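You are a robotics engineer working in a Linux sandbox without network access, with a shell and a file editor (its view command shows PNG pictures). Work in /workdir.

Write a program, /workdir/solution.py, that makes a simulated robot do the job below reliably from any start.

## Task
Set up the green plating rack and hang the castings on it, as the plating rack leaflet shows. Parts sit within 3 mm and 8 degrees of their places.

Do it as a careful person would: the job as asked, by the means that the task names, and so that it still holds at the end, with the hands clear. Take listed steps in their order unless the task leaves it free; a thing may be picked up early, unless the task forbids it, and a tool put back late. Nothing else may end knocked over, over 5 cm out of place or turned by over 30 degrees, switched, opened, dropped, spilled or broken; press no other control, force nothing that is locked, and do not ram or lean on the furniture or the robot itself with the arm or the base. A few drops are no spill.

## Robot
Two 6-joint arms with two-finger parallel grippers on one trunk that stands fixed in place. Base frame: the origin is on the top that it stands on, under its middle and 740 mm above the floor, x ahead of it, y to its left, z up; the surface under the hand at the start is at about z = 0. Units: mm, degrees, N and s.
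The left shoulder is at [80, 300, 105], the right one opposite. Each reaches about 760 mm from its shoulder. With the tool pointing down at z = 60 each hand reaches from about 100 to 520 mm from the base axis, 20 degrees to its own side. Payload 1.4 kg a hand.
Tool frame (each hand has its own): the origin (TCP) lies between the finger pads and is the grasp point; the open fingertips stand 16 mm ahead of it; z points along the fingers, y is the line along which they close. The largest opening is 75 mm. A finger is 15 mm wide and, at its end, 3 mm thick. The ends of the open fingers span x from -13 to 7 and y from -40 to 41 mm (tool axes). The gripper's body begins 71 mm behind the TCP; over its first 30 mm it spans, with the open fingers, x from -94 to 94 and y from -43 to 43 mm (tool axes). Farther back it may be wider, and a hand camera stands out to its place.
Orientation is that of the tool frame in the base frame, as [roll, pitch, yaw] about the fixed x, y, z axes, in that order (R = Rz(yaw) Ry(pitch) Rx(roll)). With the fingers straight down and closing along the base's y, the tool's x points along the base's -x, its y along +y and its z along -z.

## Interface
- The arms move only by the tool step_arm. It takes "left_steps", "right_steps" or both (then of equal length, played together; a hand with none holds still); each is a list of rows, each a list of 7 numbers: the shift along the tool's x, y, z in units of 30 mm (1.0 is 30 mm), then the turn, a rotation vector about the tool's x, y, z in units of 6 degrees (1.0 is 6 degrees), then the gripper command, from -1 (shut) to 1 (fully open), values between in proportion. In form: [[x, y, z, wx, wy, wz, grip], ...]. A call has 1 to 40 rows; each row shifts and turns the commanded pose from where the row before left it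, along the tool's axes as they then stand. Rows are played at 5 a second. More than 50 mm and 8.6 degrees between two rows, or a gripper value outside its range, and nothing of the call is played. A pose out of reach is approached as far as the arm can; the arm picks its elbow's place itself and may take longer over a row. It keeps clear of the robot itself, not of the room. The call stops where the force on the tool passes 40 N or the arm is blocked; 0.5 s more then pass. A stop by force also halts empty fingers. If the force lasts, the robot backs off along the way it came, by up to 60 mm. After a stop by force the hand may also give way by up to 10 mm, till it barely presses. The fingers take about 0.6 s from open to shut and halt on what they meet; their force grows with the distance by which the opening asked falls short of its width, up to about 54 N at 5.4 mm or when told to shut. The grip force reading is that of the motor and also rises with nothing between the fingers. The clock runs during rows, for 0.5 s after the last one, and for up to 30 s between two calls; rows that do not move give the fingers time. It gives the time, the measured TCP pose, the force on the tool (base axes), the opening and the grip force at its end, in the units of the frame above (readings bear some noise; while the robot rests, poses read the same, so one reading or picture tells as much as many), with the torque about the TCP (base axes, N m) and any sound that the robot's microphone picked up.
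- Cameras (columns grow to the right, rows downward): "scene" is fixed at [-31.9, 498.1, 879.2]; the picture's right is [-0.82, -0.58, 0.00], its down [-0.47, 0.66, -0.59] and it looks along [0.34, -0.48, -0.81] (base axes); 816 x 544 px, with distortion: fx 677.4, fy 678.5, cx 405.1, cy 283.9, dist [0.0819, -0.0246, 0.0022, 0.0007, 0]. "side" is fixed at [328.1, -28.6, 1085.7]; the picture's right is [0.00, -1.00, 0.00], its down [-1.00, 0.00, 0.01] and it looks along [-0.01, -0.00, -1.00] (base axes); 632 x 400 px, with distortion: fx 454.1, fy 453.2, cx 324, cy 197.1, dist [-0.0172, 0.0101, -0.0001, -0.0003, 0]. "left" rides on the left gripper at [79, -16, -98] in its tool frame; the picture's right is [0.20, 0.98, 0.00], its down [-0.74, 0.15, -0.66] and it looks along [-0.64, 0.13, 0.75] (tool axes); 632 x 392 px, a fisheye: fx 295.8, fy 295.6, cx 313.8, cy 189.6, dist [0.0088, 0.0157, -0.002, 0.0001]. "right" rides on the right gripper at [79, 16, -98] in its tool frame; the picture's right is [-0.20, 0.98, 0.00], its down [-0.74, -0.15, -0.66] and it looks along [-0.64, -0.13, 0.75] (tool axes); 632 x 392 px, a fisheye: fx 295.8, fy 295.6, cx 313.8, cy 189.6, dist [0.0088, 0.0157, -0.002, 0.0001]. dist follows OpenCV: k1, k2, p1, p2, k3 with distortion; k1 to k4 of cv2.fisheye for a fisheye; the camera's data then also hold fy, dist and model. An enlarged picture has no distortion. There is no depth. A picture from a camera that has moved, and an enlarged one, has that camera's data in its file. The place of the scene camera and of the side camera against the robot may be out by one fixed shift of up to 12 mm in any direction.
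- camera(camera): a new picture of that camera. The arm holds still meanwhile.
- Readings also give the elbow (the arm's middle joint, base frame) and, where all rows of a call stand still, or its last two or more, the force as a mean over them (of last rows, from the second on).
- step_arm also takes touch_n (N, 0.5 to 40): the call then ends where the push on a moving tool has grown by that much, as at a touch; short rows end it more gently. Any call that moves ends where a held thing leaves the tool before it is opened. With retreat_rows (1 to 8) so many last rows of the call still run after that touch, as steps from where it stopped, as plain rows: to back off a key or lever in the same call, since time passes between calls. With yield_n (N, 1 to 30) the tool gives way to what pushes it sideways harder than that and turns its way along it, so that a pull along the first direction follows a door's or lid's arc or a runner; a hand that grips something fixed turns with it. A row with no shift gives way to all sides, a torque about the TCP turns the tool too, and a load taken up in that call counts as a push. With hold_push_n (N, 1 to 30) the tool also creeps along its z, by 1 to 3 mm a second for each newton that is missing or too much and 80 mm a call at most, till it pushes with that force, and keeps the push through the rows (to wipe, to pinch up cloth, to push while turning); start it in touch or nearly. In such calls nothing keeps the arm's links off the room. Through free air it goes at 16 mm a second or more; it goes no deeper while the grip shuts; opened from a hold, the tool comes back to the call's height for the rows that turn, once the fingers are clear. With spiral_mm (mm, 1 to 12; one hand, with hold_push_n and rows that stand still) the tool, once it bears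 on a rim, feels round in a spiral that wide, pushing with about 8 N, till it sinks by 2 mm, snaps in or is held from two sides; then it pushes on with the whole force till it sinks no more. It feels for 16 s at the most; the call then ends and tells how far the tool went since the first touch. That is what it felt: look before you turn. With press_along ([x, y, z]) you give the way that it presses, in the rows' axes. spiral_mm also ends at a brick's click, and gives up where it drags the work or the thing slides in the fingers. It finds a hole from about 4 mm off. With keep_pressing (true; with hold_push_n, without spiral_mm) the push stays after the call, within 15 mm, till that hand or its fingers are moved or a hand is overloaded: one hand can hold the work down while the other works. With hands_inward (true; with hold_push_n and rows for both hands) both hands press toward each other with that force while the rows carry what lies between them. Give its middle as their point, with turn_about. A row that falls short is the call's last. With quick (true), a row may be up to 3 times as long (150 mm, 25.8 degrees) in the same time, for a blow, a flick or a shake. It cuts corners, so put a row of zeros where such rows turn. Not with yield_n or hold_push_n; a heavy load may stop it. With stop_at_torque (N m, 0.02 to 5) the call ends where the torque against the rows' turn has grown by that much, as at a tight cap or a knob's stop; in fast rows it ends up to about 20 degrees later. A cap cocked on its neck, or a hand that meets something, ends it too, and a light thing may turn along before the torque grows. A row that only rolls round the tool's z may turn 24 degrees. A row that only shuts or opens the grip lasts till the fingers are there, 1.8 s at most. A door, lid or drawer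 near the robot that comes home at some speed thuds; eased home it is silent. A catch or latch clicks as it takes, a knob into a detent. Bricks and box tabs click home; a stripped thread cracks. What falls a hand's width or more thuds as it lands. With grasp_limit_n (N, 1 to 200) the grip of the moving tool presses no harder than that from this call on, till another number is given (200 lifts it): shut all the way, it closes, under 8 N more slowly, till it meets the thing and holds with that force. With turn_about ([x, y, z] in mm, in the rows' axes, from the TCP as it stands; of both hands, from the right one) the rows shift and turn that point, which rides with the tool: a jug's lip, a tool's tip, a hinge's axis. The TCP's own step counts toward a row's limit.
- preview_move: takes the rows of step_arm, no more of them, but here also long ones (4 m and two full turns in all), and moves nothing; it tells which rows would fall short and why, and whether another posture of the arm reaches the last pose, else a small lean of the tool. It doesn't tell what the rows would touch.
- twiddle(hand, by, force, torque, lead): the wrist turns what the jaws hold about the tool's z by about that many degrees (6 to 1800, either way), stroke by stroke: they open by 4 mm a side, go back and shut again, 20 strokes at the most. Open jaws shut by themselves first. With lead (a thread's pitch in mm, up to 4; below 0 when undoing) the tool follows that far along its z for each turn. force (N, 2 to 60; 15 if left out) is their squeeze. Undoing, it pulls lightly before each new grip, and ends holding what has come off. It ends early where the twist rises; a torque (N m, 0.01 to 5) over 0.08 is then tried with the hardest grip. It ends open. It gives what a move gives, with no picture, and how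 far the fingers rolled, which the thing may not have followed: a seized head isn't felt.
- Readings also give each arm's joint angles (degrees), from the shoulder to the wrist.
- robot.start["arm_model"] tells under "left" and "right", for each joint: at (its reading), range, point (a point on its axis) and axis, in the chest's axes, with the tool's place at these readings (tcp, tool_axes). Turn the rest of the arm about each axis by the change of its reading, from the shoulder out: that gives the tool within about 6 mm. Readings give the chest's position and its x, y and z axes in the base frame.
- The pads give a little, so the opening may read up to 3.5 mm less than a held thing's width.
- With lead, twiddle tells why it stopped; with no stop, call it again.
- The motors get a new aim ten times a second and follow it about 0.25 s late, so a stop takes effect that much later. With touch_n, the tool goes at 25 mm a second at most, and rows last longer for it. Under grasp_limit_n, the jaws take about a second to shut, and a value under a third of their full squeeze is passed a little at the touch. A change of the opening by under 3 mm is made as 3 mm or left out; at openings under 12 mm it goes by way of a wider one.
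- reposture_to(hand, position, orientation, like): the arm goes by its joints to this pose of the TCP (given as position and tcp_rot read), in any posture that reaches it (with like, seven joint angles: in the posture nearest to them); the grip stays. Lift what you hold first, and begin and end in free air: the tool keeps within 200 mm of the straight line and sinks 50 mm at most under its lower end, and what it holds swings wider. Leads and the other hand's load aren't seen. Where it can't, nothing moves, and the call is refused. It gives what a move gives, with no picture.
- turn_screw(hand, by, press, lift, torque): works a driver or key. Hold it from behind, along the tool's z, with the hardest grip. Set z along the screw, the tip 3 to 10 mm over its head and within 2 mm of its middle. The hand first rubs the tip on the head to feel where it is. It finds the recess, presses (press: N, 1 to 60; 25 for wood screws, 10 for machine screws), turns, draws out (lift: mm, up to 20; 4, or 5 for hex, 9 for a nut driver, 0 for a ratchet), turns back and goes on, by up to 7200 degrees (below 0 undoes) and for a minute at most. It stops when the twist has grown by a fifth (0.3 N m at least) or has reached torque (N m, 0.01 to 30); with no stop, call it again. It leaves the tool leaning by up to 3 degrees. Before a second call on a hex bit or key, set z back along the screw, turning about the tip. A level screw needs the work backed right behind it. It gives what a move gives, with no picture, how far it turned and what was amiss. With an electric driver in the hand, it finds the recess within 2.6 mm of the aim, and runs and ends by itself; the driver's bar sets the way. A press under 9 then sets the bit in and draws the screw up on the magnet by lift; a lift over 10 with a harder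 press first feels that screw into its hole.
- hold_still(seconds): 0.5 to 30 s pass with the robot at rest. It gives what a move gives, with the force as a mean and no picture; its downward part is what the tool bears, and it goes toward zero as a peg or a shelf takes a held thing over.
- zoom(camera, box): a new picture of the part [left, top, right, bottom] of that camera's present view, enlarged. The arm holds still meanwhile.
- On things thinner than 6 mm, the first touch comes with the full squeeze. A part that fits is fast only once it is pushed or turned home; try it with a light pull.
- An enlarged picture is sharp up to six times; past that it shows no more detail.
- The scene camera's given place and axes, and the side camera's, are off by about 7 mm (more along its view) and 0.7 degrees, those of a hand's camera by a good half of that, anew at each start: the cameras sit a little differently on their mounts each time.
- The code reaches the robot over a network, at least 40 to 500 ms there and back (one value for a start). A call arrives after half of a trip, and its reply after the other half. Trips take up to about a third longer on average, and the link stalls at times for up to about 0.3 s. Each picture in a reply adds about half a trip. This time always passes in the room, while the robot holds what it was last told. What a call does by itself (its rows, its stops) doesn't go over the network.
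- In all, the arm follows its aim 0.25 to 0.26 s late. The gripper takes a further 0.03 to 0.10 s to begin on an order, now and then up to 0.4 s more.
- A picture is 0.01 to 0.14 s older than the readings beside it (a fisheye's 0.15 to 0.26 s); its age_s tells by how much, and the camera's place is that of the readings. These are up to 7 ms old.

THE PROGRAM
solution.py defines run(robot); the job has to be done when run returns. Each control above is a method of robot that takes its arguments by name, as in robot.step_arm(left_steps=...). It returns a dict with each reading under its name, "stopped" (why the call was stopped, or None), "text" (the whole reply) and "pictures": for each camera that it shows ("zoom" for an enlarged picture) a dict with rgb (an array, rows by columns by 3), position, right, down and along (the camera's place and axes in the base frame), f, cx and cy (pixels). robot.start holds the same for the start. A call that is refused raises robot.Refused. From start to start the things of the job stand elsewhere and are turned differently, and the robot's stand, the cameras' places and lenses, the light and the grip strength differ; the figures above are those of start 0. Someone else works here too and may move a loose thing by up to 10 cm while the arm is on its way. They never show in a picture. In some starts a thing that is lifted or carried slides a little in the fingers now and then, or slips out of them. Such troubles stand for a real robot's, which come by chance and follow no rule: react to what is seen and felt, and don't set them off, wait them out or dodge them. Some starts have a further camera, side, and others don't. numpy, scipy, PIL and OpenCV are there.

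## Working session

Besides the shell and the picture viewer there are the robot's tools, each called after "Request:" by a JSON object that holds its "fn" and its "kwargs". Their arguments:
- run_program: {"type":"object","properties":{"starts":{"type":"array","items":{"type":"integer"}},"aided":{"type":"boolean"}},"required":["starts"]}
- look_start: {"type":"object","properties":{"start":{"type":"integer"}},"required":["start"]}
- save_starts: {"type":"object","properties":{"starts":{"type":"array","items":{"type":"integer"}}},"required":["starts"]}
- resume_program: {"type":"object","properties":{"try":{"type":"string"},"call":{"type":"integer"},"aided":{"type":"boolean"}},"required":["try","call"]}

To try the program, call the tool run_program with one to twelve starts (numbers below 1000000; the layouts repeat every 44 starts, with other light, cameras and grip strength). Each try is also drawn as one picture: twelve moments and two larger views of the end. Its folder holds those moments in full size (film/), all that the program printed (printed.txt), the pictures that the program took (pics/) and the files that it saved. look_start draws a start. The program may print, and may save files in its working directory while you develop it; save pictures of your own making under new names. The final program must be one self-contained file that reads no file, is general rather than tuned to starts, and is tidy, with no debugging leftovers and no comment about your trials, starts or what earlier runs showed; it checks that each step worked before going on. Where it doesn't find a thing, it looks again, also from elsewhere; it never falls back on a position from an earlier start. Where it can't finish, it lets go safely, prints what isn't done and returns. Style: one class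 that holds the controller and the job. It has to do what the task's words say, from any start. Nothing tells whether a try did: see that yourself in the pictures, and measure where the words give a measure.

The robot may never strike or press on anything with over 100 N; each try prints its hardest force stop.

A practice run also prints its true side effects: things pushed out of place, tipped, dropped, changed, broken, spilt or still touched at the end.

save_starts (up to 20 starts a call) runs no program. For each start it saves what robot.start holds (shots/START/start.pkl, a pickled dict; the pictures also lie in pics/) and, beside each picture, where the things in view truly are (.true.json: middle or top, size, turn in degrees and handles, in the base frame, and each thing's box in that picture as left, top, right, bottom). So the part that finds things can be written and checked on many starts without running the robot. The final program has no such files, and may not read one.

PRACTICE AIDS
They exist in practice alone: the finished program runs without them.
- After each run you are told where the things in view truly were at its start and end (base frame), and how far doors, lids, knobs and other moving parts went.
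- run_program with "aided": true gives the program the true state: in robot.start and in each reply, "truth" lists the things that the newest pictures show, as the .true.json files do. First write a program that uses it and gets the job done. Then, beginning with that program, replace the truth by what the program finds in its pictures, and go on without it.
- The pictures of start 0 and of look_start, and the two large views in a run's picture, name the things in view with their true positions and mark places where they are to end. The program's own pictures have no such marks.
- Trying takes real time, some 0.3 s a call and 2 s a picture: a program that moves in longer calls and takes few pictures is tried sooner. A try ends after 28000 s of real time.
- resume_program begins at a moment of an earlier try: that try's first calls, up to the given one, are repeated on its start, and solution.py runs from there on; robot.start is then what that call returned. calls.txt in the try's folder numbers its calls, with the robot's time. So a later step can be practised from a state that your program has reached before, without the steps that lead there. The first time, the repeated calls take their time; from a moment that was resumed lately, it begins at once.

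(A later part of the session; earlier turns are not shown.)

Request:
{"fn": "run_program", "kwargs": {"starts": [27,71,115,159], "aided": true}}

```text
start 27: the program ran to its end; ended at 3145 s after 1320 calls; force stops 0; side effects: rack hook is still touched; picture: runs/086_start27/film.png
truly, at the start (base frame, mm): plating rack frame middle [404.0, 41.0, 108.0], turned 92.0 degrees; pronged bar middle [300.0, 217.0, 9.0], turned 2.0 degrees; pronged bar middle [303.0, 276.0, 9.0], turned -1.0 degrees; pronged bar middle [432.0, 355.0, 9.0], turned 2.0 degrees; cast ring middle [236.0, -54.0, 12.0], turned 134.0 degrees; cast ring middle [473.0, -137.0, 12.0], turned -180.0 degrees; cast ring middle [440.0, -305.0, 12.0], turned 119.0 degrees; cast ring middle [265.0, -95.0, 12.0], turned 122.0 degrees; cast medium hoop middle [300.0, -206.0, 20.0], turned -90.0 degrees; cast medium hoop middle [340.0, -206.0, 20.0], turned -90.0 degrees; cast medium hoop middle [380.0, -205.0, 20.0], turned -90.0 degrees; cast medium hoop middle [420.0, -205.0, 20.0], turned -90.0 degrees; cast large hoop middle [300.0, -150.0, 23.0], turned -90.0 degrees; cast large hoop middle [340.0, -150.0, 23.0], turned -90.0 degrees; cast large hoop middle [380.0, -149.0, 23.0], turned -90.0 degrees; cast large hoop middle [420.0, -149.0, 23.0], turned -90.0 degrees
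truly, at the end (base frame, mm): plating rack frame middle [402.0, 174.0, 108.0], turned 6.0 degrees; pronged bar middle [406.0, 148.0, 121.0], turned 6.0 degrees; pronged bar middle [411.0, 103.0, 71.0], turned 6.0 degrees; pronged bar middle [401.0, 193.0, 171.0], turned 6.0 degrees; cast ring middle [375.0, 188.0, 155.0], turned -176.0 degrees; cast ring middle [479.0, 199.0, 155.0], turned -177.0 degrees; cast ring middle [427.0, 193.0, 155.0], turned -178.0 degrees; cast ring middle [323.0, 182.0, 155.0], turned -175.0 degrees; cast medium hoop middle [381.0, 142.0, 101.0], turned 5.0 degrees; cast medium hoop middle [329.0, 138.0, 101.0], turned 7.0 degrees; cast medium hoop middle [432.0, 149.0, 101.0], turned 4.0 degrees; cast medium hoop middle [484.0, 155.0, 101.0], turned 3.0 degrees; cast large hoop middle [334.0, 93.0, 48.0], turned 7.0 degrees; cast large hoop middle [489.0, 111.0, 48.0], turned 3.0 degrees; cast large hoop middle [385.0, 99.0, 48.0], turned 6.0 degrees; cast large hoop middle [437.0, 104.0, 49.0], turned 5.0 degrees
                                              ^^^^^^^^^^^^^^^^^^^^^^^^
KeyError: 'enough'

b0.7/0 b1.0/1 b1.2/1 r0.5/1 r0.6/1 r0.6/2 r0.5/0 m0.7/1 m1.5/1 m0.6/1 m1.1/1 l0.1/1 l1.5/1 l0.8/1 l0.6/2 h3.0/13 h1.2/10

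start 71: the program ran to its end; ended at 1539 s after 809 calls; force stops 0; side effects: none; picture: runs/086_start71/film.png
truly, at the start (base frame, mm): plating rack frame middle [404.0, 41.0, 108.0], turned 92.0 degrees; pronged bar middle [300.0, 217.0, 9.0], turned 2.0 degrees; pronged bar middle [303.0, 276.0, 9.0], turned -1.0 degrees; pronged bar middle [432.0, 355.0, 9.0], turned 2.0 degrees; cast ring middle [236.0, -54.0, 12.0], turned 134.0 degrees; cast ring middle [473.0, -137.0, 12.0], turned -180.0 degrees; cast ring middle [440.0, -305.0, 12.0], turned 119.0 degrees; cast ring middle [265.0, -95.0, 12.0], turned 122.0 degrees; cast medium hoop middle [300.0, -206.0, 20.0], turned -90.0 degrees; cast medium hoop middle [340.0, -206.0, 20.0], turned -90.0 degrees; cast medium hoop middle [380.0, -205.0, 20.0], turned -90.0 degrees; cast medium hoop middle [420.0, -205.0, 20.0], turned -90.0 degrees; cast large hoop middle [300.0, -150.0, 23.0], turned -90.0 degrees; cast large hoop middle [340.0, -150.0, 23.0], turned -90.0 degrees; cast large hoop middle [380.0, -149.0, 23.0], turned -90.0 degrees; cast large hoop middle [420.0, -149.0, 23.0], turned -90.0 degrees
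truly, at the end (base frame, mm): plating rack frame middle [413.0, 194.0, 108.0], turned 23.0 degrees; pronged bar middle [422.0, 169.0, 121.0], turned 23.0 degrees; pronged bar middle [440.0, 128.0, 71.0], turned 23.0 degrees; pronged bar middle [405.0, 211.0, 171.0], turned 23.0 degrees; cast ring middle [236.0, -54.0, 12.0], turned 134.0 degrees; cast ring middle [473.0, -137.0, 12.0], turned -180.0 degrees; cast ring middle [440.0, -305.0, 12.0], turned 119.0 degrees; cast ring middle [265.0, -95.0, 12.0], turned 122.0 degrees; cast medium hoop middle [300.0, -206.0, 20.0], turned -90.0 degrees; cast medium hoop middle [340.0, -206.0, 20.0], turned -90.0 degrees; cast medium hoop middle [380.0, -205.0, 20.0], turned -90.0 degrees; cast medium hoop middle [420.0, -205.0, 20.0], turned -90.0 degrees; cast large hoop middle [300.0, -150.0, 23.0], turned -90.0 degrees; cast large hoop middle [340.0, -150.0, 23.0], turned -90.0 degrees; cast large hoop middle [380.0, -149.0, 23.0], turned -90.0 degrees; cast large hoop middle [420.0, -149.0, 23.0], turned -90.0 degrees
ned')
                                ^^^^^^^^^^^^^^^^^^^^^^^^^^^^
KeyError: 'not turned'

b0.5/1 b0.5/1 b0.7/1 r- r- r- r- m- m- m- m- l- l- l- l- h- h-

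start 115: the program ran to its end; ended at 1077 s after 584 calls; force stops 0; side effects: none; picture: runs/086_start115/film.png
truly, at the start (base frame, mm): plating rack frame middle [404.0, 41.0, 108.0], turned 92.0 degrees; pronged bar middle [300.0, 217.0, 9.0], turned 2.0 degrees; pronged bar middle [303.0, 276.0, 9.0], turned -1.0 degrees; pronged bar middle [432.0, 355.0, 9.0], turned 2.0 degrees; cast ring middle [236.0, -54.0, 12.0], turned 134.0 degrees; cast ring middle [473.0, -137.0, 12.0], turned -180.0 degrees; cast ring middle [440.0, -305.0, 12.0], turned 119.0 degrees; cast ring middle [265.0, -95.0, 12.0], turned 122.0 degrees; cast medium hoop middle [300.0, -206.0, 20.0], turned -90.0 degrees; cast medium hoop middle [340.0, -206.0, 20.0], turned -90.0 degrees; cast medium hoop middle [380.0, -205.0, 20.0], turned -90.0 degrees; cast medium hoop middle [420.0, -205.0, 20.0], turned -90.0 degrees; cast large hoop middle [300.0, -150.0, 23.0], turned -90.0 degrees; cast large hoop middle [340.0, -150.0, 23.0], turned -90.0 degrees; cast large hoop middle [380.0, -149.0, 23.0], turned -90.0 degrees; cast large hoop middle [420.0, -149.0, 23.0], turned -90.0 degrees
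truly, at the end (base frame, mm): plating rack frame middle [417.0, 74.0, 108.0], turned 66.0 degrees; pronged bar middle [440.0, 62.0, 121.0], turned 66.0 degrees; pronged bar middle [482.0, 45.0, 71.0], turned 66.0 degrees; pronged bar middle [399.0, 82.0, 171.0], turned 66.0 degrees; cast ring middle [236.0, -54.0, 12.0], turned 134.0 degrees; cast ring middle [473.0, -137.0, 12.0], turned -180.0 degrees; cast ring middle [440.0, -305.0, 12.0], turned 119.0 degrees; cast ring middle [265.0, -95.0, 12.0], turned 122.0 degrees; cast medium hoop middle [300.0, -206.0, 20.0], turned -90.0 degrees; cast medium hoop middle [340.0, -206.0, 20.0], turned -90.0 degrees; cast medium hoop middle [380.0, -205.0, 20.0], turned -90.0 degrees; cast medium hoop middle [420.0, -205.0, 20.0], turned -90.0 degrees; cast large hoop middle [300.0, -150.0, 23.0], turned -90.0 degrees; cast large hoop middle [340.0, -150.0, 23.0], turned -90.0 degrees; cast large hoop middle [380.0, -149.0, 23.0], turned -90.0 degrees; cast large hoop middle [420.0, -149.0, 23.0], turned -90.0 degrees
ned')
                                ^^^^^^^^^^^^^^^^^^^^^^^^^^^^
KeyError: 'not turned'

b0.9/1 b1.3/0 b0.4/1 r- r- r- r- m- m- m- m- l- l- l- l- h- h-

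start 159: the program ran to its end; ended at 2784 s after 1184 calls; force stops 0; side effects: rack hook is still touched; picture: runs/086_start159/film.png
truly, at the start (base frame, mm): plating rack frame middle [404.0, 41.0, 108.0], turned 92.0 degrees; pronged bar middle [300.0, 217.0, 9.0], turned 2.0 degrees; pronged bar middle [303.0, 276.0, 9.0], turned -1.0 degrees; pronged bar middle [432.0, 355.0, 9.0], turned 2.0 degrees; cast ring middle [236.0, -54.0, 12.0], turned 134.0 degrees; cast ring middle [473.0, -137.0, 12.0], turned -180.0 degrees; cast ring middle [440.0, -305.0, 12.0], turned 119.0 degrees; cast ring middle [265.0, -95.0, 12.0], turned 122.0 degrees; cast medium hoop middle [300.0, -206.0, 20.0], turned -90.0 degrees; cast medium hoop middle [340.0, -206.0, 20.0], turned -90.0 degrees; cast medium hoop middle [380.0, -205.0, 20.0], turned -90.0 degrees; cast medium hoop middle [420.0, -205.0, 20.0], turned -90.0 degrees; cast large hoop middle [300.0, -150.0, 23.0], turned -90.0 degrees; cast large hoop middle [340.0, -150.0, 23.0], turned -90.0 degrees; cast large hoop middle [380.0, -149.0, 23.0], turned -90.0 degrees; cast large hoop middle [420.0, -149.0, 23.0], turned -90.0 degrees
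truly, at the end (base frame, mm): plating rack frame middle [414.0, 209.0, 108.0], turned 10.0 degrees; pronged bar middle [426.0, 139.0, 71.0], turned 10.0 degrees; pronged bar middle [418.0, 183.0, 121.0], turned 10.0 degrees; pronged bar middle [411.0, 227.0, 171.0], turned 10.0 degrees; cast ring middle [385.0, 222.0, 155.0], turned -172.0 degrees; cast ring middle [488.0, 238.0, 155.0], turned -1.0 degrees; cast ring middle [436.0, 231.0, 155.0], turned -172.0 degrees; cast ring middle [334.0, 212.0, 155.0], turned 8.0 degrees; cast medium hoop middle [341.0, 168.0, 102.0], turned 10.0 degrees; cast medium hoop middle [392.0, 178.0, 101.0], turned 9.0 degrees; cast medium hoop middle [444.0, 186.0, 101.0], turned 7.0 degrees; cast medium hoop middle [495.0, 195.0, 101.0], turned 9.0 degrees; cast large hoop middle [350.0, 125.0, 48.0], turned 11.0 degrees; cast large hoop middle [504.0, 151.0, 49.0], turned 7.0 degrees; cast large hoop middle [401.0, 132.0, 48.0], turned 10.0 degrees; cast large hoop middle [452.0, 141.0, 48.0], turned 8.0 degrees
                                              ^^^^^^^^^^^^^^^^^^^^^^^^
KeyError: 'enough'

b0.8/0 b0.3/1 b0.5/1 r0.4/1 r1.4/1 r1.8/0 r0.3/0 m1.0/0 m1.6/0 m0.8/1 m1.4/1 l1.1/1 l1.6/1 l0.6/1 l0.6/1 h1.6/23 h1.5/24
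```

```bash
cd /workdir && cp old/final_083.py solution.py; for s in 27 71 115 159; do echo == $s; grep -n "DRAG\|PRINT\|text\|TIME" runs/086_start$s/log.txt | cut -c1-150 | sed 's/  */ /g' | head -42; done
```

```text
== 27
271:[195 518s/416] PRINT the bar has shifted in the right hand 
361:[248 628s/534] DRAG right [ 68.64 110.68 60.58] from [ 409.84 37.81 -178.36] to [380. 51.03] 167.12053782028792
396:[277 697s/604] DRAGGED [375.72 54.08 166.83]
430:[292 717s/633] DRAG left [ 69.35 -108. 60.58] from [375.72 54.08 166.83] to [406.25 65.01] 152.285465528258
474:[323 803s/712] DRAGGED [409.01 72.95 153.31]
510:[347 828s/750] DRAG right [ 65.39 113.2 74.02] from [409.01 72.95 153.31] to [421.45 111.7 ] 140.4304379719241
537:[368 887s/795] DRAGGED [406.17 76.88 151.04]
568:[382 904s/821] DRAG right [ 67.79 111.79 60.58] from [406.17 76.88 151.04] to [417.78 114.59] 137.89481717110814
614:[413 985s/890] DRAGGED [408.5 116.18 138.8 ]
644:[425 991s/910] DRAG left [ 69.17 106.61 60.58] from [408.5 116.18 138.8 ] to [414.45 149.72] 124.60119067492568
675:[449 1062s/959] DRAGGED [403.59 132.91 132.38]
706:[468 1089s/992] DRAG left [ 69.17 -106.61 60.58] from [403.59 132.91 132.38] to [422. 99.42] 118.9753995027158
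750:[497 1165s/1058] DRAGGED [422.29 102.82 119.97]
783:[512 1185s/1084] DRAG left [ 69.17 109.39 60.58] from [422.29 102.82 119.97] to [401.85 135.13] 106.35511994896353
803:[529 1243s/1119] DRAGGED [417.69 115.55 114.37]
839:[551 1267s/1149] DRAG left [ 69.17 109.39 60.58] from [417.69 115.55 114.37] to [410.46 149.22] 100.10390310087047
862:[569 1312s/1183] DRAGGED [412.25 126.82 110.37]
892:[586 1332s/1207] DRAG left [ 69.17 109.39 60.58] from [412.25 126.82 110.37] to [419.21 158.29] 95.80298265704653
932:[613 1398s/1259] DRAGGED [418.73 165.24 95.52]
965:[633 1418s/1283] DRAG left [ 67.79 111.79 60.58] from [418.73 165.24 95.52] to [404.33 205.69] 82.89389870123975
982:[648 1458s/1312] DRAGGED [415.25 166.98 95.66]
1014:[668 1480s/1340] DRAG left [ 68.64 110.68 60.58] from [415.25 166.98 95.66] to [472.27 154.04] 88.94463000849039
1033:[683 1523s/1369] DRAGGED [410.53 168.76 95.39]
1069:[705 1545s/1398] DRAG left [ 68.64 110.68 60.58] from [410.53 168.76 95.39] to [467.41 155.72] 88.60395233354919
1086:[719 1586s/1423] DRAGGED [407.19 169.81 95.59]
1102:[729 1618s/1444] PRINT cannot convert float NaN to integer CRASH Traceback (most recent call last):
1971:[1234 2933s/2558] PRINT something is in the way to the hook 
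1989:[1245 2965s/2592] PRINT something is in the way to the hook 
2000:[1252 2981s/2614] PRINT something is in the way to the hook 
2017:[1262 3009s/2650] PRINT something is in the way to the hook 
2028:[1269 3025s/2670] PRINT something is in the way to the hook 
2045:[1279 3053s/2705] PRINT something is in the way to the hook 
2056:[1286 3069s/2729] PRINT something is in the way to the hook 
2093:[1313 3129s/2805] PRINT something is in the way to the hook 
2104:[1320 3144s/2826] PRINT something is in the way to the hook 
2127:[1320 3144s/2826] TIME {'zoom': array([510. , 520.62]), 'reposture_to': array([50. , 61.32]), 'step_arm': array([ 760. , 1979.9])}
== 71
356:[247 584s/540] PRINT the bar does not go into its seat 
488:[317 702s/663] DRAG right [ 69.17 109.39 60.58] from [ 409.34 39.22 -178.07] to [379.6 52.56] 167.40147883927517
506:[334 752s/701] DRAGGED [ 405.64 37.21 -179.28]
512:[338 780s/720] PRINT no clear way for the right arm 
547:[358 800s/747] DRAG right [ 67.79 111.79 60.58] from [ 405.64 37.21 -179.28] to [385.41 63.53] 166.35530194334027
588:[387 860s/808] DRAGGED [384.82 51.35 171.48]
620:[401 870s/825] DRAG left [ 69.17 -109.39 60.58] from [384.82 51.35 171.48] to [415.88 59.76] 156.91730392825622
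664:[431 935s/883] DRAGGED [419.49 67.06 157.76]
705:[456 977s/921] DRAG right [ 66.68 112.64 60.58] from [419.49 67.06 157.76] to [418.22 102.54] 143.81755123143006
723:[472 1020s/950] DRAGGED [416.63 63.28 157.37]
755:[486 1032s/972] DRAG left [ 69.17 109.39 60.58] from [416.63 63.28 157.37] to [415.2 98.59] 143.40111818855948
806:[522 1108s/1040] DRAGGED [413.79 106.39 144.1 ]
848:[548 1150s/1080] DRAG left [ 66.68 112.64 60.58] from [413.79 106.39 144.1 ] to [422.39 141.41] 130.26405433502455
887:[574 1209s/1130] DRAGGED [418.89 139.24 131.81]
925:[595 1228s/1158] DRAG left [ 69.35 108. 60.58] from [418.89 139.24 131.81] to [421.05 171.64] 117.31564125825338
945:[611 1264s/1186] DRAGGED [413.85 150.31 127.47]
980:[632 1280s/1211] DRAG left [ 69.35 108. 60.58] from [413.85 150.31 127.47] to [430.33 181.62] 113.51456036902114
1033:[667 1350s/1274] DRAGGED [427.78 183.49 114.86]
1069:[688 1357s/1296] DRAG left [ 69.17 109.39 60.58] from [427.78 183.49 114.86] to [420.79 217.05] 100.56676068694998
1087:[703 1398s/1323] DRAGGED [424.92 185.3 114.22]
1123:[724 1405s/1345] DRAG left [ 69.17 109.39 60.58] from [424.92 185.3 114.22] to [417.62 219.01] 99.96197197943528
1139:[738 1444s/1369] DRAGGED [422.27 187.54 113.54]
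1175:[759 1451s/1394] DRAG left [ 69.17 109.39 60.58] from [422.27 187.54 113.54] to [481.79 191.18] 107.54723113335393
1194:[774 1494s/1420] DRAGGED [418.89 189.73 112.93]
1230:[795 1499s/1442] DRAG left [ 69.17 109.39 60.58] from [418.89 189.73 112.93] to [478.19 193.06] 106.78505785233203
1246:[809 1538s/1468] DRAGGED [416.72 191.92 112.04]
1265:[809 1538s/1468] TIME {'zoom': array([348. , 272.97]), 'reposture_to': array([21. , 24.33]), 'step_arm': array([ 440. , 1010.21])}
== 115
326:[218 468s/428] DRAG right [ 67.79 111.79 60.58] from [ 409.33 37.97 -178.3 ] to [379.51 51.21] 167.17318632679
342:[234 514s/461] DRAGGED [ 405.25 35.52 -178.96]
373:[249 529s/484] DRAG right [ 67.79 111.79 60.58] from [ 405.25 35.52 -178.96] to [385.1 62. ] 166.69121527784137
389:[263 562s/511] DRAGGED [ 402.19 33.35 -179.48]
419:[276 567s/531] DRAG right [ 67.79 111.79 60.58] from [ 402.19 33.35 -179.48] to [381.91 59.58] 166.15394731977423
433:[290 601s/557] DRAGGED [ 399.47 31.36 -179.85]
463:[303 606s/575] DRAG right [ 67.79 111.79 60.58] from [ 399.47 31.36 -179.85] to [379.09 57.4 ] 165.76901089365708
479:[317 639s/602] DRAGGED [ 395.8 29.12 -180.24]
510:[331 644s/621] DRAG right [ 67.79 111.79 60.58] from [ 395.8 29.12 -180.24] to [386.84 66.84] 166.46847498224395
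529:[346 678s/650] DRAGGED [391.99 25.8 179.28]
560:[360 683s/666] DRAG right [ 67.79 111.79 60.58] from [391.99 25.8 179.28] to [382.96 63.25] 165.932847283739
577:[375 716s/695] DRAGGED [388.25 23.29 178.96]
607:[388 721s/712] DRAG left [ 68.64 -110.68 60.58] from [388.25 23.29 178.96] to [406.02 57. ] 165.31573592626847
651:[418 787s/778] DRAGGED [405.44 55.87 166.44]
683:[433 799s/798] DRAG right [ 66.68 112.64 60.58] from [405.44 55.87 166.44] to [407. 95.51] 153.340390497009
702:[450 845s/830] DRAGGED [402.38 52.08 166.08]
734:[465 860s/851] DRAG right [ 66.68 112.64 60.58] from [402.38 52.08 166.08] to [403.85 91.53] 152.94015513628827
750:[479 893s/875] DRAGGED [399.17 48.95 166.12]
782:[493 898s/890] DRAG left [ 69.35 -108. 60.58] from [399.17 48.95 166.12] to [424.84 75.78] 152.30000522315234
826:[524 969s/953] DRAGGED [425.34 75.24 154.63]
856:[538 981s/975] DRAG right [ 65.39 113.2 74.02] from [425.34 75.24 154.63] to [422.77 109.47] 140.4766909381125
875:[554 1027s/1005] DRAGGED [423.49 72.69 154.57]
908:[569 1042s/1024] DRAG right [ 65.39 113.2 74.02] from [423.49 72.69 154.57] to [420.9 106.9] 140.41214983600815
925:[584 1077s/1050] DRAGGED [421.77 69.36 154.88]
944:[584 1077s/1050] TIME {'zoom': array([255. , 216.76]), 'reposture_to': array([20. , 17.87]), 'step_arm': array([309. , 689.65])}
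== 159
342:[225 517s/441] DRAG left [ 67.79 -111.79 60.58] from [ 360.37 57.72 -178.17] to [378.27 89.9 ] 167.955071869769
383:[252 594s/509] DRAGGED [375.6 91.37 169.48]
415:[266 602s/533] DRAG left [ 69.35 -108. 60.58] from [375.6 91.37 169.48] to [401.1 116.41] 155.42012589687965
461:[296 681s/606] DRAGGED [402.64 114.92 157.46]
493:[311 694s/639] DRAG left [ 69.17 -106.61 60.58] from [402.64 114.92 157.46] to [429.66 146.12] 144.46009237253372
532:[337 771s/707] DRAGGED [429.76 147.2 146. ]
560:[349 783s/732] DRAG left [ 69.17 106.61 60.58] from [429.76 147.2 146. ] to [393.8 165.05] 132.7662943365086
586:[371 848s/782] DRAGGED [422.46 157.67 141.05]
617:[385 862s/805] DRAG left [ 69.17 106.61 60.58] from [422.46 157.67 141.05] to [383.94 176.02] 128.3620613272222
641:[405 920s/848] DRAGGED [414.94 168.59 136.39]
669:[417 931s/871] DRAG left [ 69.17 -106.61 60.58] from [414.94 168.59 136.39] to [424.85 120.46] 125.7606215789681
719:[450 1014s/941] DRAGGED [426.04 128.25 126.48]
753:[467 1032s/966] DRAG left [ 69.17 109.39 60.58] from [426.04 128.25 126.48] to [408.81 159.26] 112.37185812107052
787:[492 1101s/1021] DRAGGED [406.29 164.63 113.34]
819:[507 1118s/1046] DRAG left [ 69.17 109.39 60.58] from [406.29 164.63 113.34] to [445.36 183.95] 101.14250892853512
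866:[540 1201s/1117] DRAGGED [443.43 190.47 102.27]
894:[551 1210s/1133] DRAG left [ 67.79 111.79 60.58] from [443.43 190.47 102.27] to [403.77 227.74] 93.2671385736456
914:[567 1254s/1167] DRAGGED [431.13 199.96 99.32]
946:[581 1262s/1184] DRAG left [ 67.79 111.79 60.58] from [431.13 199.96 99.32] to [403.63 240.18] 88.25063568950557
963:[596 1305s/1212] DRAGGED [427.77 202.12 98.87]
994:[609 1313s/1229] DRAG left [ 67.79 111.79 60.58] from [427.77 202.12 98.87] to [400.18 242.56] 87.86887134834616
1011:[624 1357s/1257] DRAGGED [423.95 203.51 99.15]
1042:[637 1365s/1274] DRAG left [ 67.79 111.79 60.58] from [423.95 203.51 99.15] to [396.41 243.81] 88.11311111215393
1059:[651 1407s/1300] DRAGGED [419.72 204.88 99.23]
1718:[1051 2414s/2206] PRINT something is in the way to the hook 
1806:[1115 2586s/2349] PRINT something is in the way to the hook 
1824:[1126 2624s/2388] PRINT something is in the way to the hook 
1835:[1133 2639s/2408] PRINT something is in the way to the hook 
1852:[1143 2672s/2442] PRINT something is in the way to the hook 
1863:[1150 2687s/2463] PRINT something is in the way to the hook 
1880:[1160 2721s/2499] PRINT something is in the way to the hook 
1891:[1167 2736s/2519] PRINT something is in the way to the hook 
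1908:[1177 2769s/2556] PRINT something is in the way to the hook 
1919:[1184 2784s/2574] PRINT something is in the way to the hook 
1942:[1184 2784s/2574] TIME {'zoom': array([428. , 406.36]), 'reposture_to': array([47. , 59.94]), 'step_arm': array([ 709. , 1860.39])}
```

```bash
cd /workdir && grep -n "DRAG\|pull\|MOVED\|first_stroke" runs/086_start115/log.txt | cut -c1-130 | sed 's/  */ /g' | cut -d' ' -f3- | head -90
```

```text
first_stroke
DRAG right [ 67.79 111.79 60.58] from [ 409.33 37.97 -178.3 ] to [379.51 51.21] 167.17318632679
pull [344. -76. 61.] [5.2, 5.8, -9.8]
pull [344. -76. 61.] [7.4, 7.6, -10.4]
!! RACK MOVED [402.0, 39.0, 108.0] 92.0 0
pull [342. -77. 61.] [5.6, 6.5, -11.2]
pull [341. -78. 61.] [8.4, 7.3, -9.6]
!! RACK MOVED [401.0, 38.0, 108.0] 92.0 0
pull [341. -78. 62.] [6.9, 7.4, -13.3]
DRAGGED [ 405.25 35.52 -178.96]
first_stroke
DRAG right [ 67.79 111.79 60.58] from [ 405.25 35.52 -178.96] to [385.1 62. ] 166.69121527784137
pull [339. -77. 61.] [5.1, 5.8, -8.7]
pull [339. -77. 61.] [8.2, 7.2, -10.3]
!! RACK MOVED [400.0, 37.0, 108.0] 92.0 0
pull [337. -78. 61.] [8.4, 8.1, -11.0]
!! RACK MOVED [399.0, 36.0, 108.0] 91.0 0
pull [336. -79. 61.] [6.7, 8.5, -11.7]
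!! RACK MOVED [398.0, 36.0, 108.0] 91.0 0
pull [336. -79. 62.] [6.9, 7.8, -10.4]
DRAGGED [ 402.19 33.35 -179.48]
first_stroke
DRAG right [ 67.79 111.79 60.58] from [ 402.19 33.35 -179.48] to [381.91 59.58] 166.15394731977423
pull [336. -79. 61.] [6.7, 7.4, -10.1]
pull [336. -79. 61.] [7.1, 7.2, -9.9]
pull [335. -79. 61.] [7.3, 8.1, -10.8]
!! RACK MOVED [396.0, 34.0, 108.0] 91.0 0
pull [333. -80. 62.] [6.2, 8.0, -11.4]
pull [333. -81. 62.] [6.8, 6.2, -12.4]
DRAGGED [ 399.47 31.36 -179.85]
first_stroke
DRAG right [ 67.79 111.79 60.58] from [ 399.47 31.36 -179.85] to [379.09 57.4 ] 165.76901089365708
pull [332. -81. 61.] [7.1, 6.5, -7.6]
pull [332. -81. 61.] [8.6, 7.6, -8.4]
!! RACK MOVED [394.0, 33.0, 108.0] 91.0 0
pull [330. -82. 61.] [7.5, 7.4, -9.6]
!! RACK MOVED [394.0, 32.0, 108.0] 91.0 0
pull [330. -83. 62.] [7.4, 6.7, -9.3]
!! RACK MOVED [393.0, 32.0, 108.0] 91.0 0
pull [329. -83. 62.] [7.7, 7.1, -10.7]
DRAGGED [ 395.8 29.12 -180.24]
first_stroke
DRAG right [ 67.79 111.79 60.58] from [ 395.8 29.12 -180.24] to [386.84 66.84] 166.46847498224395
pull [328. -82. 62.] [6.5, 6.8, -9.2]
!! RACK MOVED [392.0, 32.0, 108.0] 91.0 0
pull [328. -83. 63.] [8.4, 7.2, -10.8]
!! RACK MOVED [391.0, 30.0, 108.0] 90.0 0
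pull [326. -84. 62.] [7.6, 7.9, -11.6]
!! RACK MOVED [390.0, 30.0, 108.0] 90.0 0
pull [326. -84. 63.] [7.0, 7.4, -11.0]
!! RACK MOVED [389.0, 29.0, 108.0] 90.0 0
pull [325. -85. 63.] [6.7, 8.0, -12.0]
!! RACK MOVED [389.0, 28.0, 108.0] 90.0 0
pull [324. -85. 63.] [7.0, 8.3, -14.3]
DRAGGED [391.99 25.8 179.28]
first_stroke
DRAG right [ 67.79 111.79 60.58] from [391.99 25.8 179.28] to [382.96 63.25] 165.932847283739
pull [322. -86. 62.] [7.5, 7.0, -10.5]
pull [322. -86. 62.] [7.6, 6.4, -10.8]
!! RACK MOVED [387.0, 27.0, 108.0] 90.0 0
pull [320. -87. 63.] [6.6, 6.0, -10.9]
!! RACK MOVED [386.0, 27.0, 108.0] 90.0 0
pull [320. -87. 63.] [7.2, 8.6, -12.6]
!! RACK MOVED [385.0, 26.0, 108.0] 90.0 0
pull [318. -88. 63.] [6.0, 4.5, -12.7]
pull [318. -88. 63.] [6.9, 5.9, -11.3]
DRAGGED [388.25 23.29 178.96]
first_stroke
DRAG left [ 68.64 -110.68 60.58] from [388.25 23.29 178.96] to [406.02 57. ] 165.31573592626847
!! RACK MOVED [384.0, 26.0, 108.0] 90.0 0
pull [320. 135. 61.] [9.1, -4.0, -3.6]
!! RACK MOVED [383.0, 26.0, 108.0] 90.0 0
pull [318. 135. 62.] [7.9, -5.7, -5.8]
!! RACK MOVED [382.0, 27.0, 108.0] 90.0 0
pull [318. 135. 62.] [6.2, -4.0, -4.8]
!! RACK MOVED [381.0, 27.0, 108.0] 91.0 0
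pull [317. 136. 62.] [7.2, -4.7, -5.2]
pull [317. 136. 63.] [5.8, -4.4, -5.4]
pull [316. 136. 63.] [4.6, -5.3, -5.9]
!! RACK MOVED [380.0, 28.0, 108.0] 90.0 0
pull [317. 138. 63.] [-1.5, -6.4, -5.8]
!! RACK MOVED [380.0, 30.0, 108.0] 90.0 0
pull [319. 140. 63.] [-3.9, -4.9, -5.5]
!! RACK MOVED [381.0, 32.0, 108.0] 89.0 0
pull [321. 144. 63.] [-1.5, -5.1, -6.9]
!! RACK MOVED [383.0, 35.0, 108.0] 88.0 0
pull [324. 148. 64.] [-4.9, -3.6, -4.7]
!! RACK MOVED [383.0, 36.0, 108.0] 88.0 0
pull [325. 149. 64.] [-3.5, -3.0, -5.8]
!! RACK MOVED [384.0, 36.0, 108.0] 87.0 0
```

```bash
cd /workdir && sed -n 1102,1125p runs/086_start27/log.txt | cut -c1-150 | grep -v '\^\^'; sed -n 1925,2003p runs/086_start27/log.txt | cut -c1-170 | grep -v "travel\|  rack " ; grep -n "something is in the way" src/p5.py; sed -n '/    def turn_hook/,/    def take_out/p' src/p5.py | head -60
```

```text
[729 1618s/1444] PRINT cannot convert float NaN to integer CRASH Traceback (most recent call last):
  File "solution.py", line 2783, in attempt
    step(*arguments)
  File "solution.py", line 2931, in work_on
    D.seat=seat;D.near=0;super().work_on(seat)
  File "solution.py", line 2755, in work_on
    self.seat_part(arm, seat)
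  File "solution.py", line 2945, in g
    try: return f(s,*a,**k)
  File "solution.py", line 2368, in seat_part
    self.watch(arm, thing, way[-2])
  File "solution.py", line 2093, in watch
    others = self.room_for(arm, tool)
  File "solution.py", line 1334, in room_for
    self.body_balls(arm, self.solve(arm, tool), tool, 75) + [0, 0, 0, self.arm_room + 18]])
  File "solution.py", line 1177, in body_balls
    return np.vstack([np.c_[apply(tool, hand[:, :3]), hand[:, 3]], link_balls(chain(arm.side, q))[first_link:]])
[1211 2888s/2499]   fit#945 sight_rack green v471left sc 0.79 n80 [-1.47  1.53 -0.45  0.14 -0.04 -0.29]
[1211 2888s/2499]   fit#946 sight_held hook v471left sc 0.95 n64 [-0.12  0.22 -0.09 -0.2   0.06 -0.02]
[1213 2891s/2502]   fit#947 sight_rack green v472right sc 0.89 n276 [-2.25 -0.69 -3.35  0.16  0.32 -0.16]
[1214 2891s/2504]   fit#948 sight_rack green v473left sc 0.88 n112 [0.65 0.06 0.3  0.08 0.05 0.08]
[1214 2891s/2504]   fit#949 sight_held hook v473left sc 0.97 n72 [-0.04  0.27 -0.15  0.12  0.04 -0.  ]
[1214 2891s/2504]   fit#950 refit hook v472right sc 0.93 n109 [-0.11  0.64 -0.7  -0.53  0.13 -1.8 ]
[1214 2891s/2504]   seen True [-3.   1.9 24.9] 
[1215 2895s/2506]   settle 1 [-3.2  1.8 -1.1 -0.   0.4 -2.1] -> [-0.7  0.5 -1.4 -0.4 -0.  -1.4] F [-0.4, 0.5, -0.6]
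[1217 2897s/2508]   fit#951 sight_rack green v474right sc 0.88 n288 [-2.2  -0.45 -3.09  0.17  0.29 -0.14]
[1218 2897s/2509]   fit#952 sight_rack green v475left sc 0.90 n115 [-0.02  0.05  0.41  0.01  0.05 -0.01]
[1218 2897s/2509]   fit#953 sight_held hook v475left sc 0.98 n63 [-0.02  0.44 -0.02  0.39 -0.04  0.13]
[1218 2897s/2509]   fit#954 refit hook v474right sc 0.89 n92 [ 0.06 -0.41  0.13 -0.23  0.04  0.76]
[1218 2897s/2509]   seen True [ 0.3 -0.2 19.7] 
[1218 2897s/2509]   settle 0 [ 0.3 -0.1 -0.8  0.2 -0.1  0.9] -> [ 0.3 -0.1 -0.8  0.2 -0.1  0.9] F [2.4, 0.2, 1.1]
[1221 2907s/2523]   settle 0 [-0.1  0.  -0.   0.1  0.   0.1] -> [-0.1  0.  -0.   0.1  0.   0.1] F [0.7, 0.7, -0.5]
[1223 2911s/2531]   fit#955 sight_rack green v476right sc 0.91 n311 [-2.23 -0.54 -3.06  0.15  0.29 -0.15]
[1224 2911s/2533]   fit#956 sight_rack green v477left sc 0.91 n150 [ 0.24  0.23 -0.72  0.   -0.09  0.03]
[1224 2911s/2533]   fit#957 sight_held hook v477left sc 0.97 n36 [-0.1   0.17  0.08  0.42 -0.    0.05]
[1224 2911s/2533]   fit#958 refit hook v476right sc 0.91 n67 [ 0.11 -0.87  0.18 -0.87  0.13  0.43]
[1224 2911s/2533]   seen True [-0.5 -0.4  1.5] 
[1224 2911s/2533]   before [-0.5 -0.4  2.5 -0.6  0.5  0.4] 
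[1225 2914s/2536]   grip 21.8 21.6 
[1226 2917s/2538] inspect left hook
[1227 2917s/2538]   fit#959 sight_rack green v478right sc 0.90 n325 [-2.1  -0.57 -2.94  0.13  0.29 -0.14]
[1228 2917s/2539]   fit#960 sight_rack green v479left sc 0.92 n170 [ 0.44  0.06 -0.96  0.1  -0.09  0.06]
[1228 2917s/2540]   fit#961 sight_at_rack hook v479left sc 0.99 n93 [ 1.06  0.13  0.29 -1.82  2.09  1.76]
[1228 2917s/2540]   fit#962 refit hook v478right sc 0.87 n84 [-0.05  0.58 -0.49  0.63  0.09 -1.18]
[1228 2917s/2540]   MISS hook [ 0.7 -0.3  1.3] [ 1.5 29.2] yaw -29 
[1228 2917s/2540] turn_hook hook
[1228 2917s/2540] pick left hook 
[1231 2925s/2545]   fit#963 sight_rack green v480left sc 0.99 n72 [-0.29  0.48  0.08  0.02  0.04 -0.04]
[1233 2928s/2552]   fit#964 sight_rack green v481left sc 0.95 n66 [ 1.06  0.23 -0.31  0.05 -0.07  0.12]
[1234 2933s/2558] !! pick something is in the way to the hook
[1234 2933s/2558] !! turn_hook something is in the way to the hook
[1234 2933s/2558] PRINT something is in the way to the hook 
[1234 2933s/2558] recover
[1235 2936s/2562] review
[1238 2946s/2569]   fit#965 gauged_view green v482scene sc 0.94 n443 [-0.67  1.25  0.71  0.02  0.06 -0.27]
[1239 2946s/2569]   fit#966 gauged_view green v483side sc 0.96 n750 [-0.79  1.36  1.26  0.13 -0.14 -0.19]
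[1239 2946s/2573]   REVIEW hook [0.5 0.  1.3] 6 yaw 5 s0.81 
[1239 2946s/2573]   REVIEW hook [0.5 0.3 1.2] 22 yaw -22 s0.79 
[1239 2946s/2573] turn_hook hook
[1239 2946s/2573] pick left hook 
[1242 2958s/2580]   fit#1001 sight_rack green v484left sc 0.97 n446 [ 1.22 -1.28  0.84 -0.11 -0.08  0.06]
[1244 2961s/2586]   fit#1002 sight_rack green v485left sc 0.97 n415 [ 2.63 -0.93  0.62 -0.08 -0.21  0.22]
[1245 2965s/2592] !! pick something is in the way to the hook
[1245 2965s/2592] !! turn_hook something is in the way to the hook
[1245 2965s/2592] PRINT something is in the way to the hook 
[1245 2965s/2592] recover
[1246 2968s/2596] turn_hook hook
[1246 2968s/2596] pick left hook 
[1249 2974s/2604]   fit#1003 sight_rack green v486left sc 0.99 n109 [ 0.81 -0.31 -0.05 -0.04 -0.08  0.1 ]
[1251 2977s/2609]   fit#1004 sight_rack green v487left sc 0.97 n105 [ 1.42 -0.36 -0.2  -0.03 -0.14  0.14]
[1252 2981s/2614] !! pick something is in the way to the hook
[1252 2981s/2614] !! turn_hook something is in the way to the hook
[1252 2981s/2614] PRINT something is in the way to the hook 
[1252 2981s/2614] recover
[1253 2984s/2619] review
321:            raise Setback(f'something is in the way to the {thing.kind}')
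399:            raise Setback(f'something is in the way of the {thing.kind}')
    def turn_hook(self, seat):
        """Takes a hook that stands in its socket by the collar, and turns its curl to the back."""
        yaw = heading(seat.thing.on_rack)
        turn = self.best_turn(seat, yaw)
        if not turn:
            raise Setback('no room to turn the hook')
        arm = turn.arm
        self.pick(arm, seat.thing, turn.grasp)
        tool = self.tool_pose(arm)
        axis = frame(*(tool @ arm.hold)[:3, 3])
        yaw = heading(inv(self.rack.pose) @ tool @ arm.hold)
        arc = [axis @ frame(rz=-angle) @ inv(axis) @ tool for angle in np.linspace(0, yaw, 8)[1:]]
        self.glide(arm, arc, 10., free=False)
        self.bring(arm, frame(z=-.5) @ seat.pose, [2, 2, 1.5, 3, 3, 1.2], free=False)
        self.let_go(arm)
        self.inspect(arm, seat)

    def best_hold(self, thing):
        """The best arm, grasp and tool pose for a part that is on the rack."""
        ways = TURNING_GRASPS if thing.kind == 'hook' else GRASPS[thing.kind]
        choice = cheapest([Bag(arm=arm, grasp=grasp, tool=reach.tool, cost=grasp.cost + reach.cost)
                           for arm, grasp in itertools.product(self.arms, ways)
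                           if (reach := self.best_reach(arm, thing.kind, thing.pose, grasp, True, thing))])
        if not choice:
            raise Setback(f'no room to get at the {thing.kind} on the rack')
        return choice

    def take_hold(self, seat):
        """Closes the handier hand on a part that is on the rack, and gives that arm."""
        choice = self.best_hold(seat.thing)
        self.pick(choice.arm, seat.thing, choice.grasp)
        return choice.arm

    def shift_casting(self, seat):
        """Moves a casting along its prong, and turns it square."""
        arm = self.take_hold(seat)
        self.bring(arm, frame(z=4) @ seat.thing.on_rack, pace=3., free=False)
        self.bring(arm, frame(0, .5, 4) @ seat.aim, [.5, 1.2, 2, 4, 1.5, 1.5], pace=3.)
        self.bring(arm, frame(0, .5, 1.3) @ seat.aim, [1, 1.5, 1.3, 4, 2.5, 2], pace=3., free=False)
        self.let_go(arm)
        self.inspect(arm, seat)

    def take_out(self, seat):
```

```bash
cd /workdir && sed -n '/    def take_hold/,/    # ------------------------------------------------------------ a rack that/p' src/p5.py | head -110
```

```text
    def take_hold(self, seat):
        """Closes the handier hand on a part that is on the rack, and gives that arm."""
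        choice = self.best_hold(seat.thing)
        self.pick(choice.arm, seat.thing, choice.grasp)
        return choice.arm

    def shift_casting(self, seat):
        """Moves a casting along its prong, and turns it square."""
        arm = self.take_hold(seat)
        self.bring(arm, frame(z=4) @ seat.thing.on_rack, pace=3., free=False)
        self.bring(arm, frame(0, .5, 4) @ seat.aim, [.5, 1.2, 2, 4, 1.5, 1.5], pace=3.)
        self.bring(arm, frame(0, .5, 1.3) @ seat.aim, [1, 1.5, 1.3, 4, 2.5, 2], pace=3., free=False)
        self.let_go(arm)
        self.inspect(arm, seat)

    def take_out(self, seat):
        """Takes a part that does not sit well off the rack again."""
        self.lift(self.take_hold(seat))

    # ------------------------------------------------------------ a rack that faces away
```

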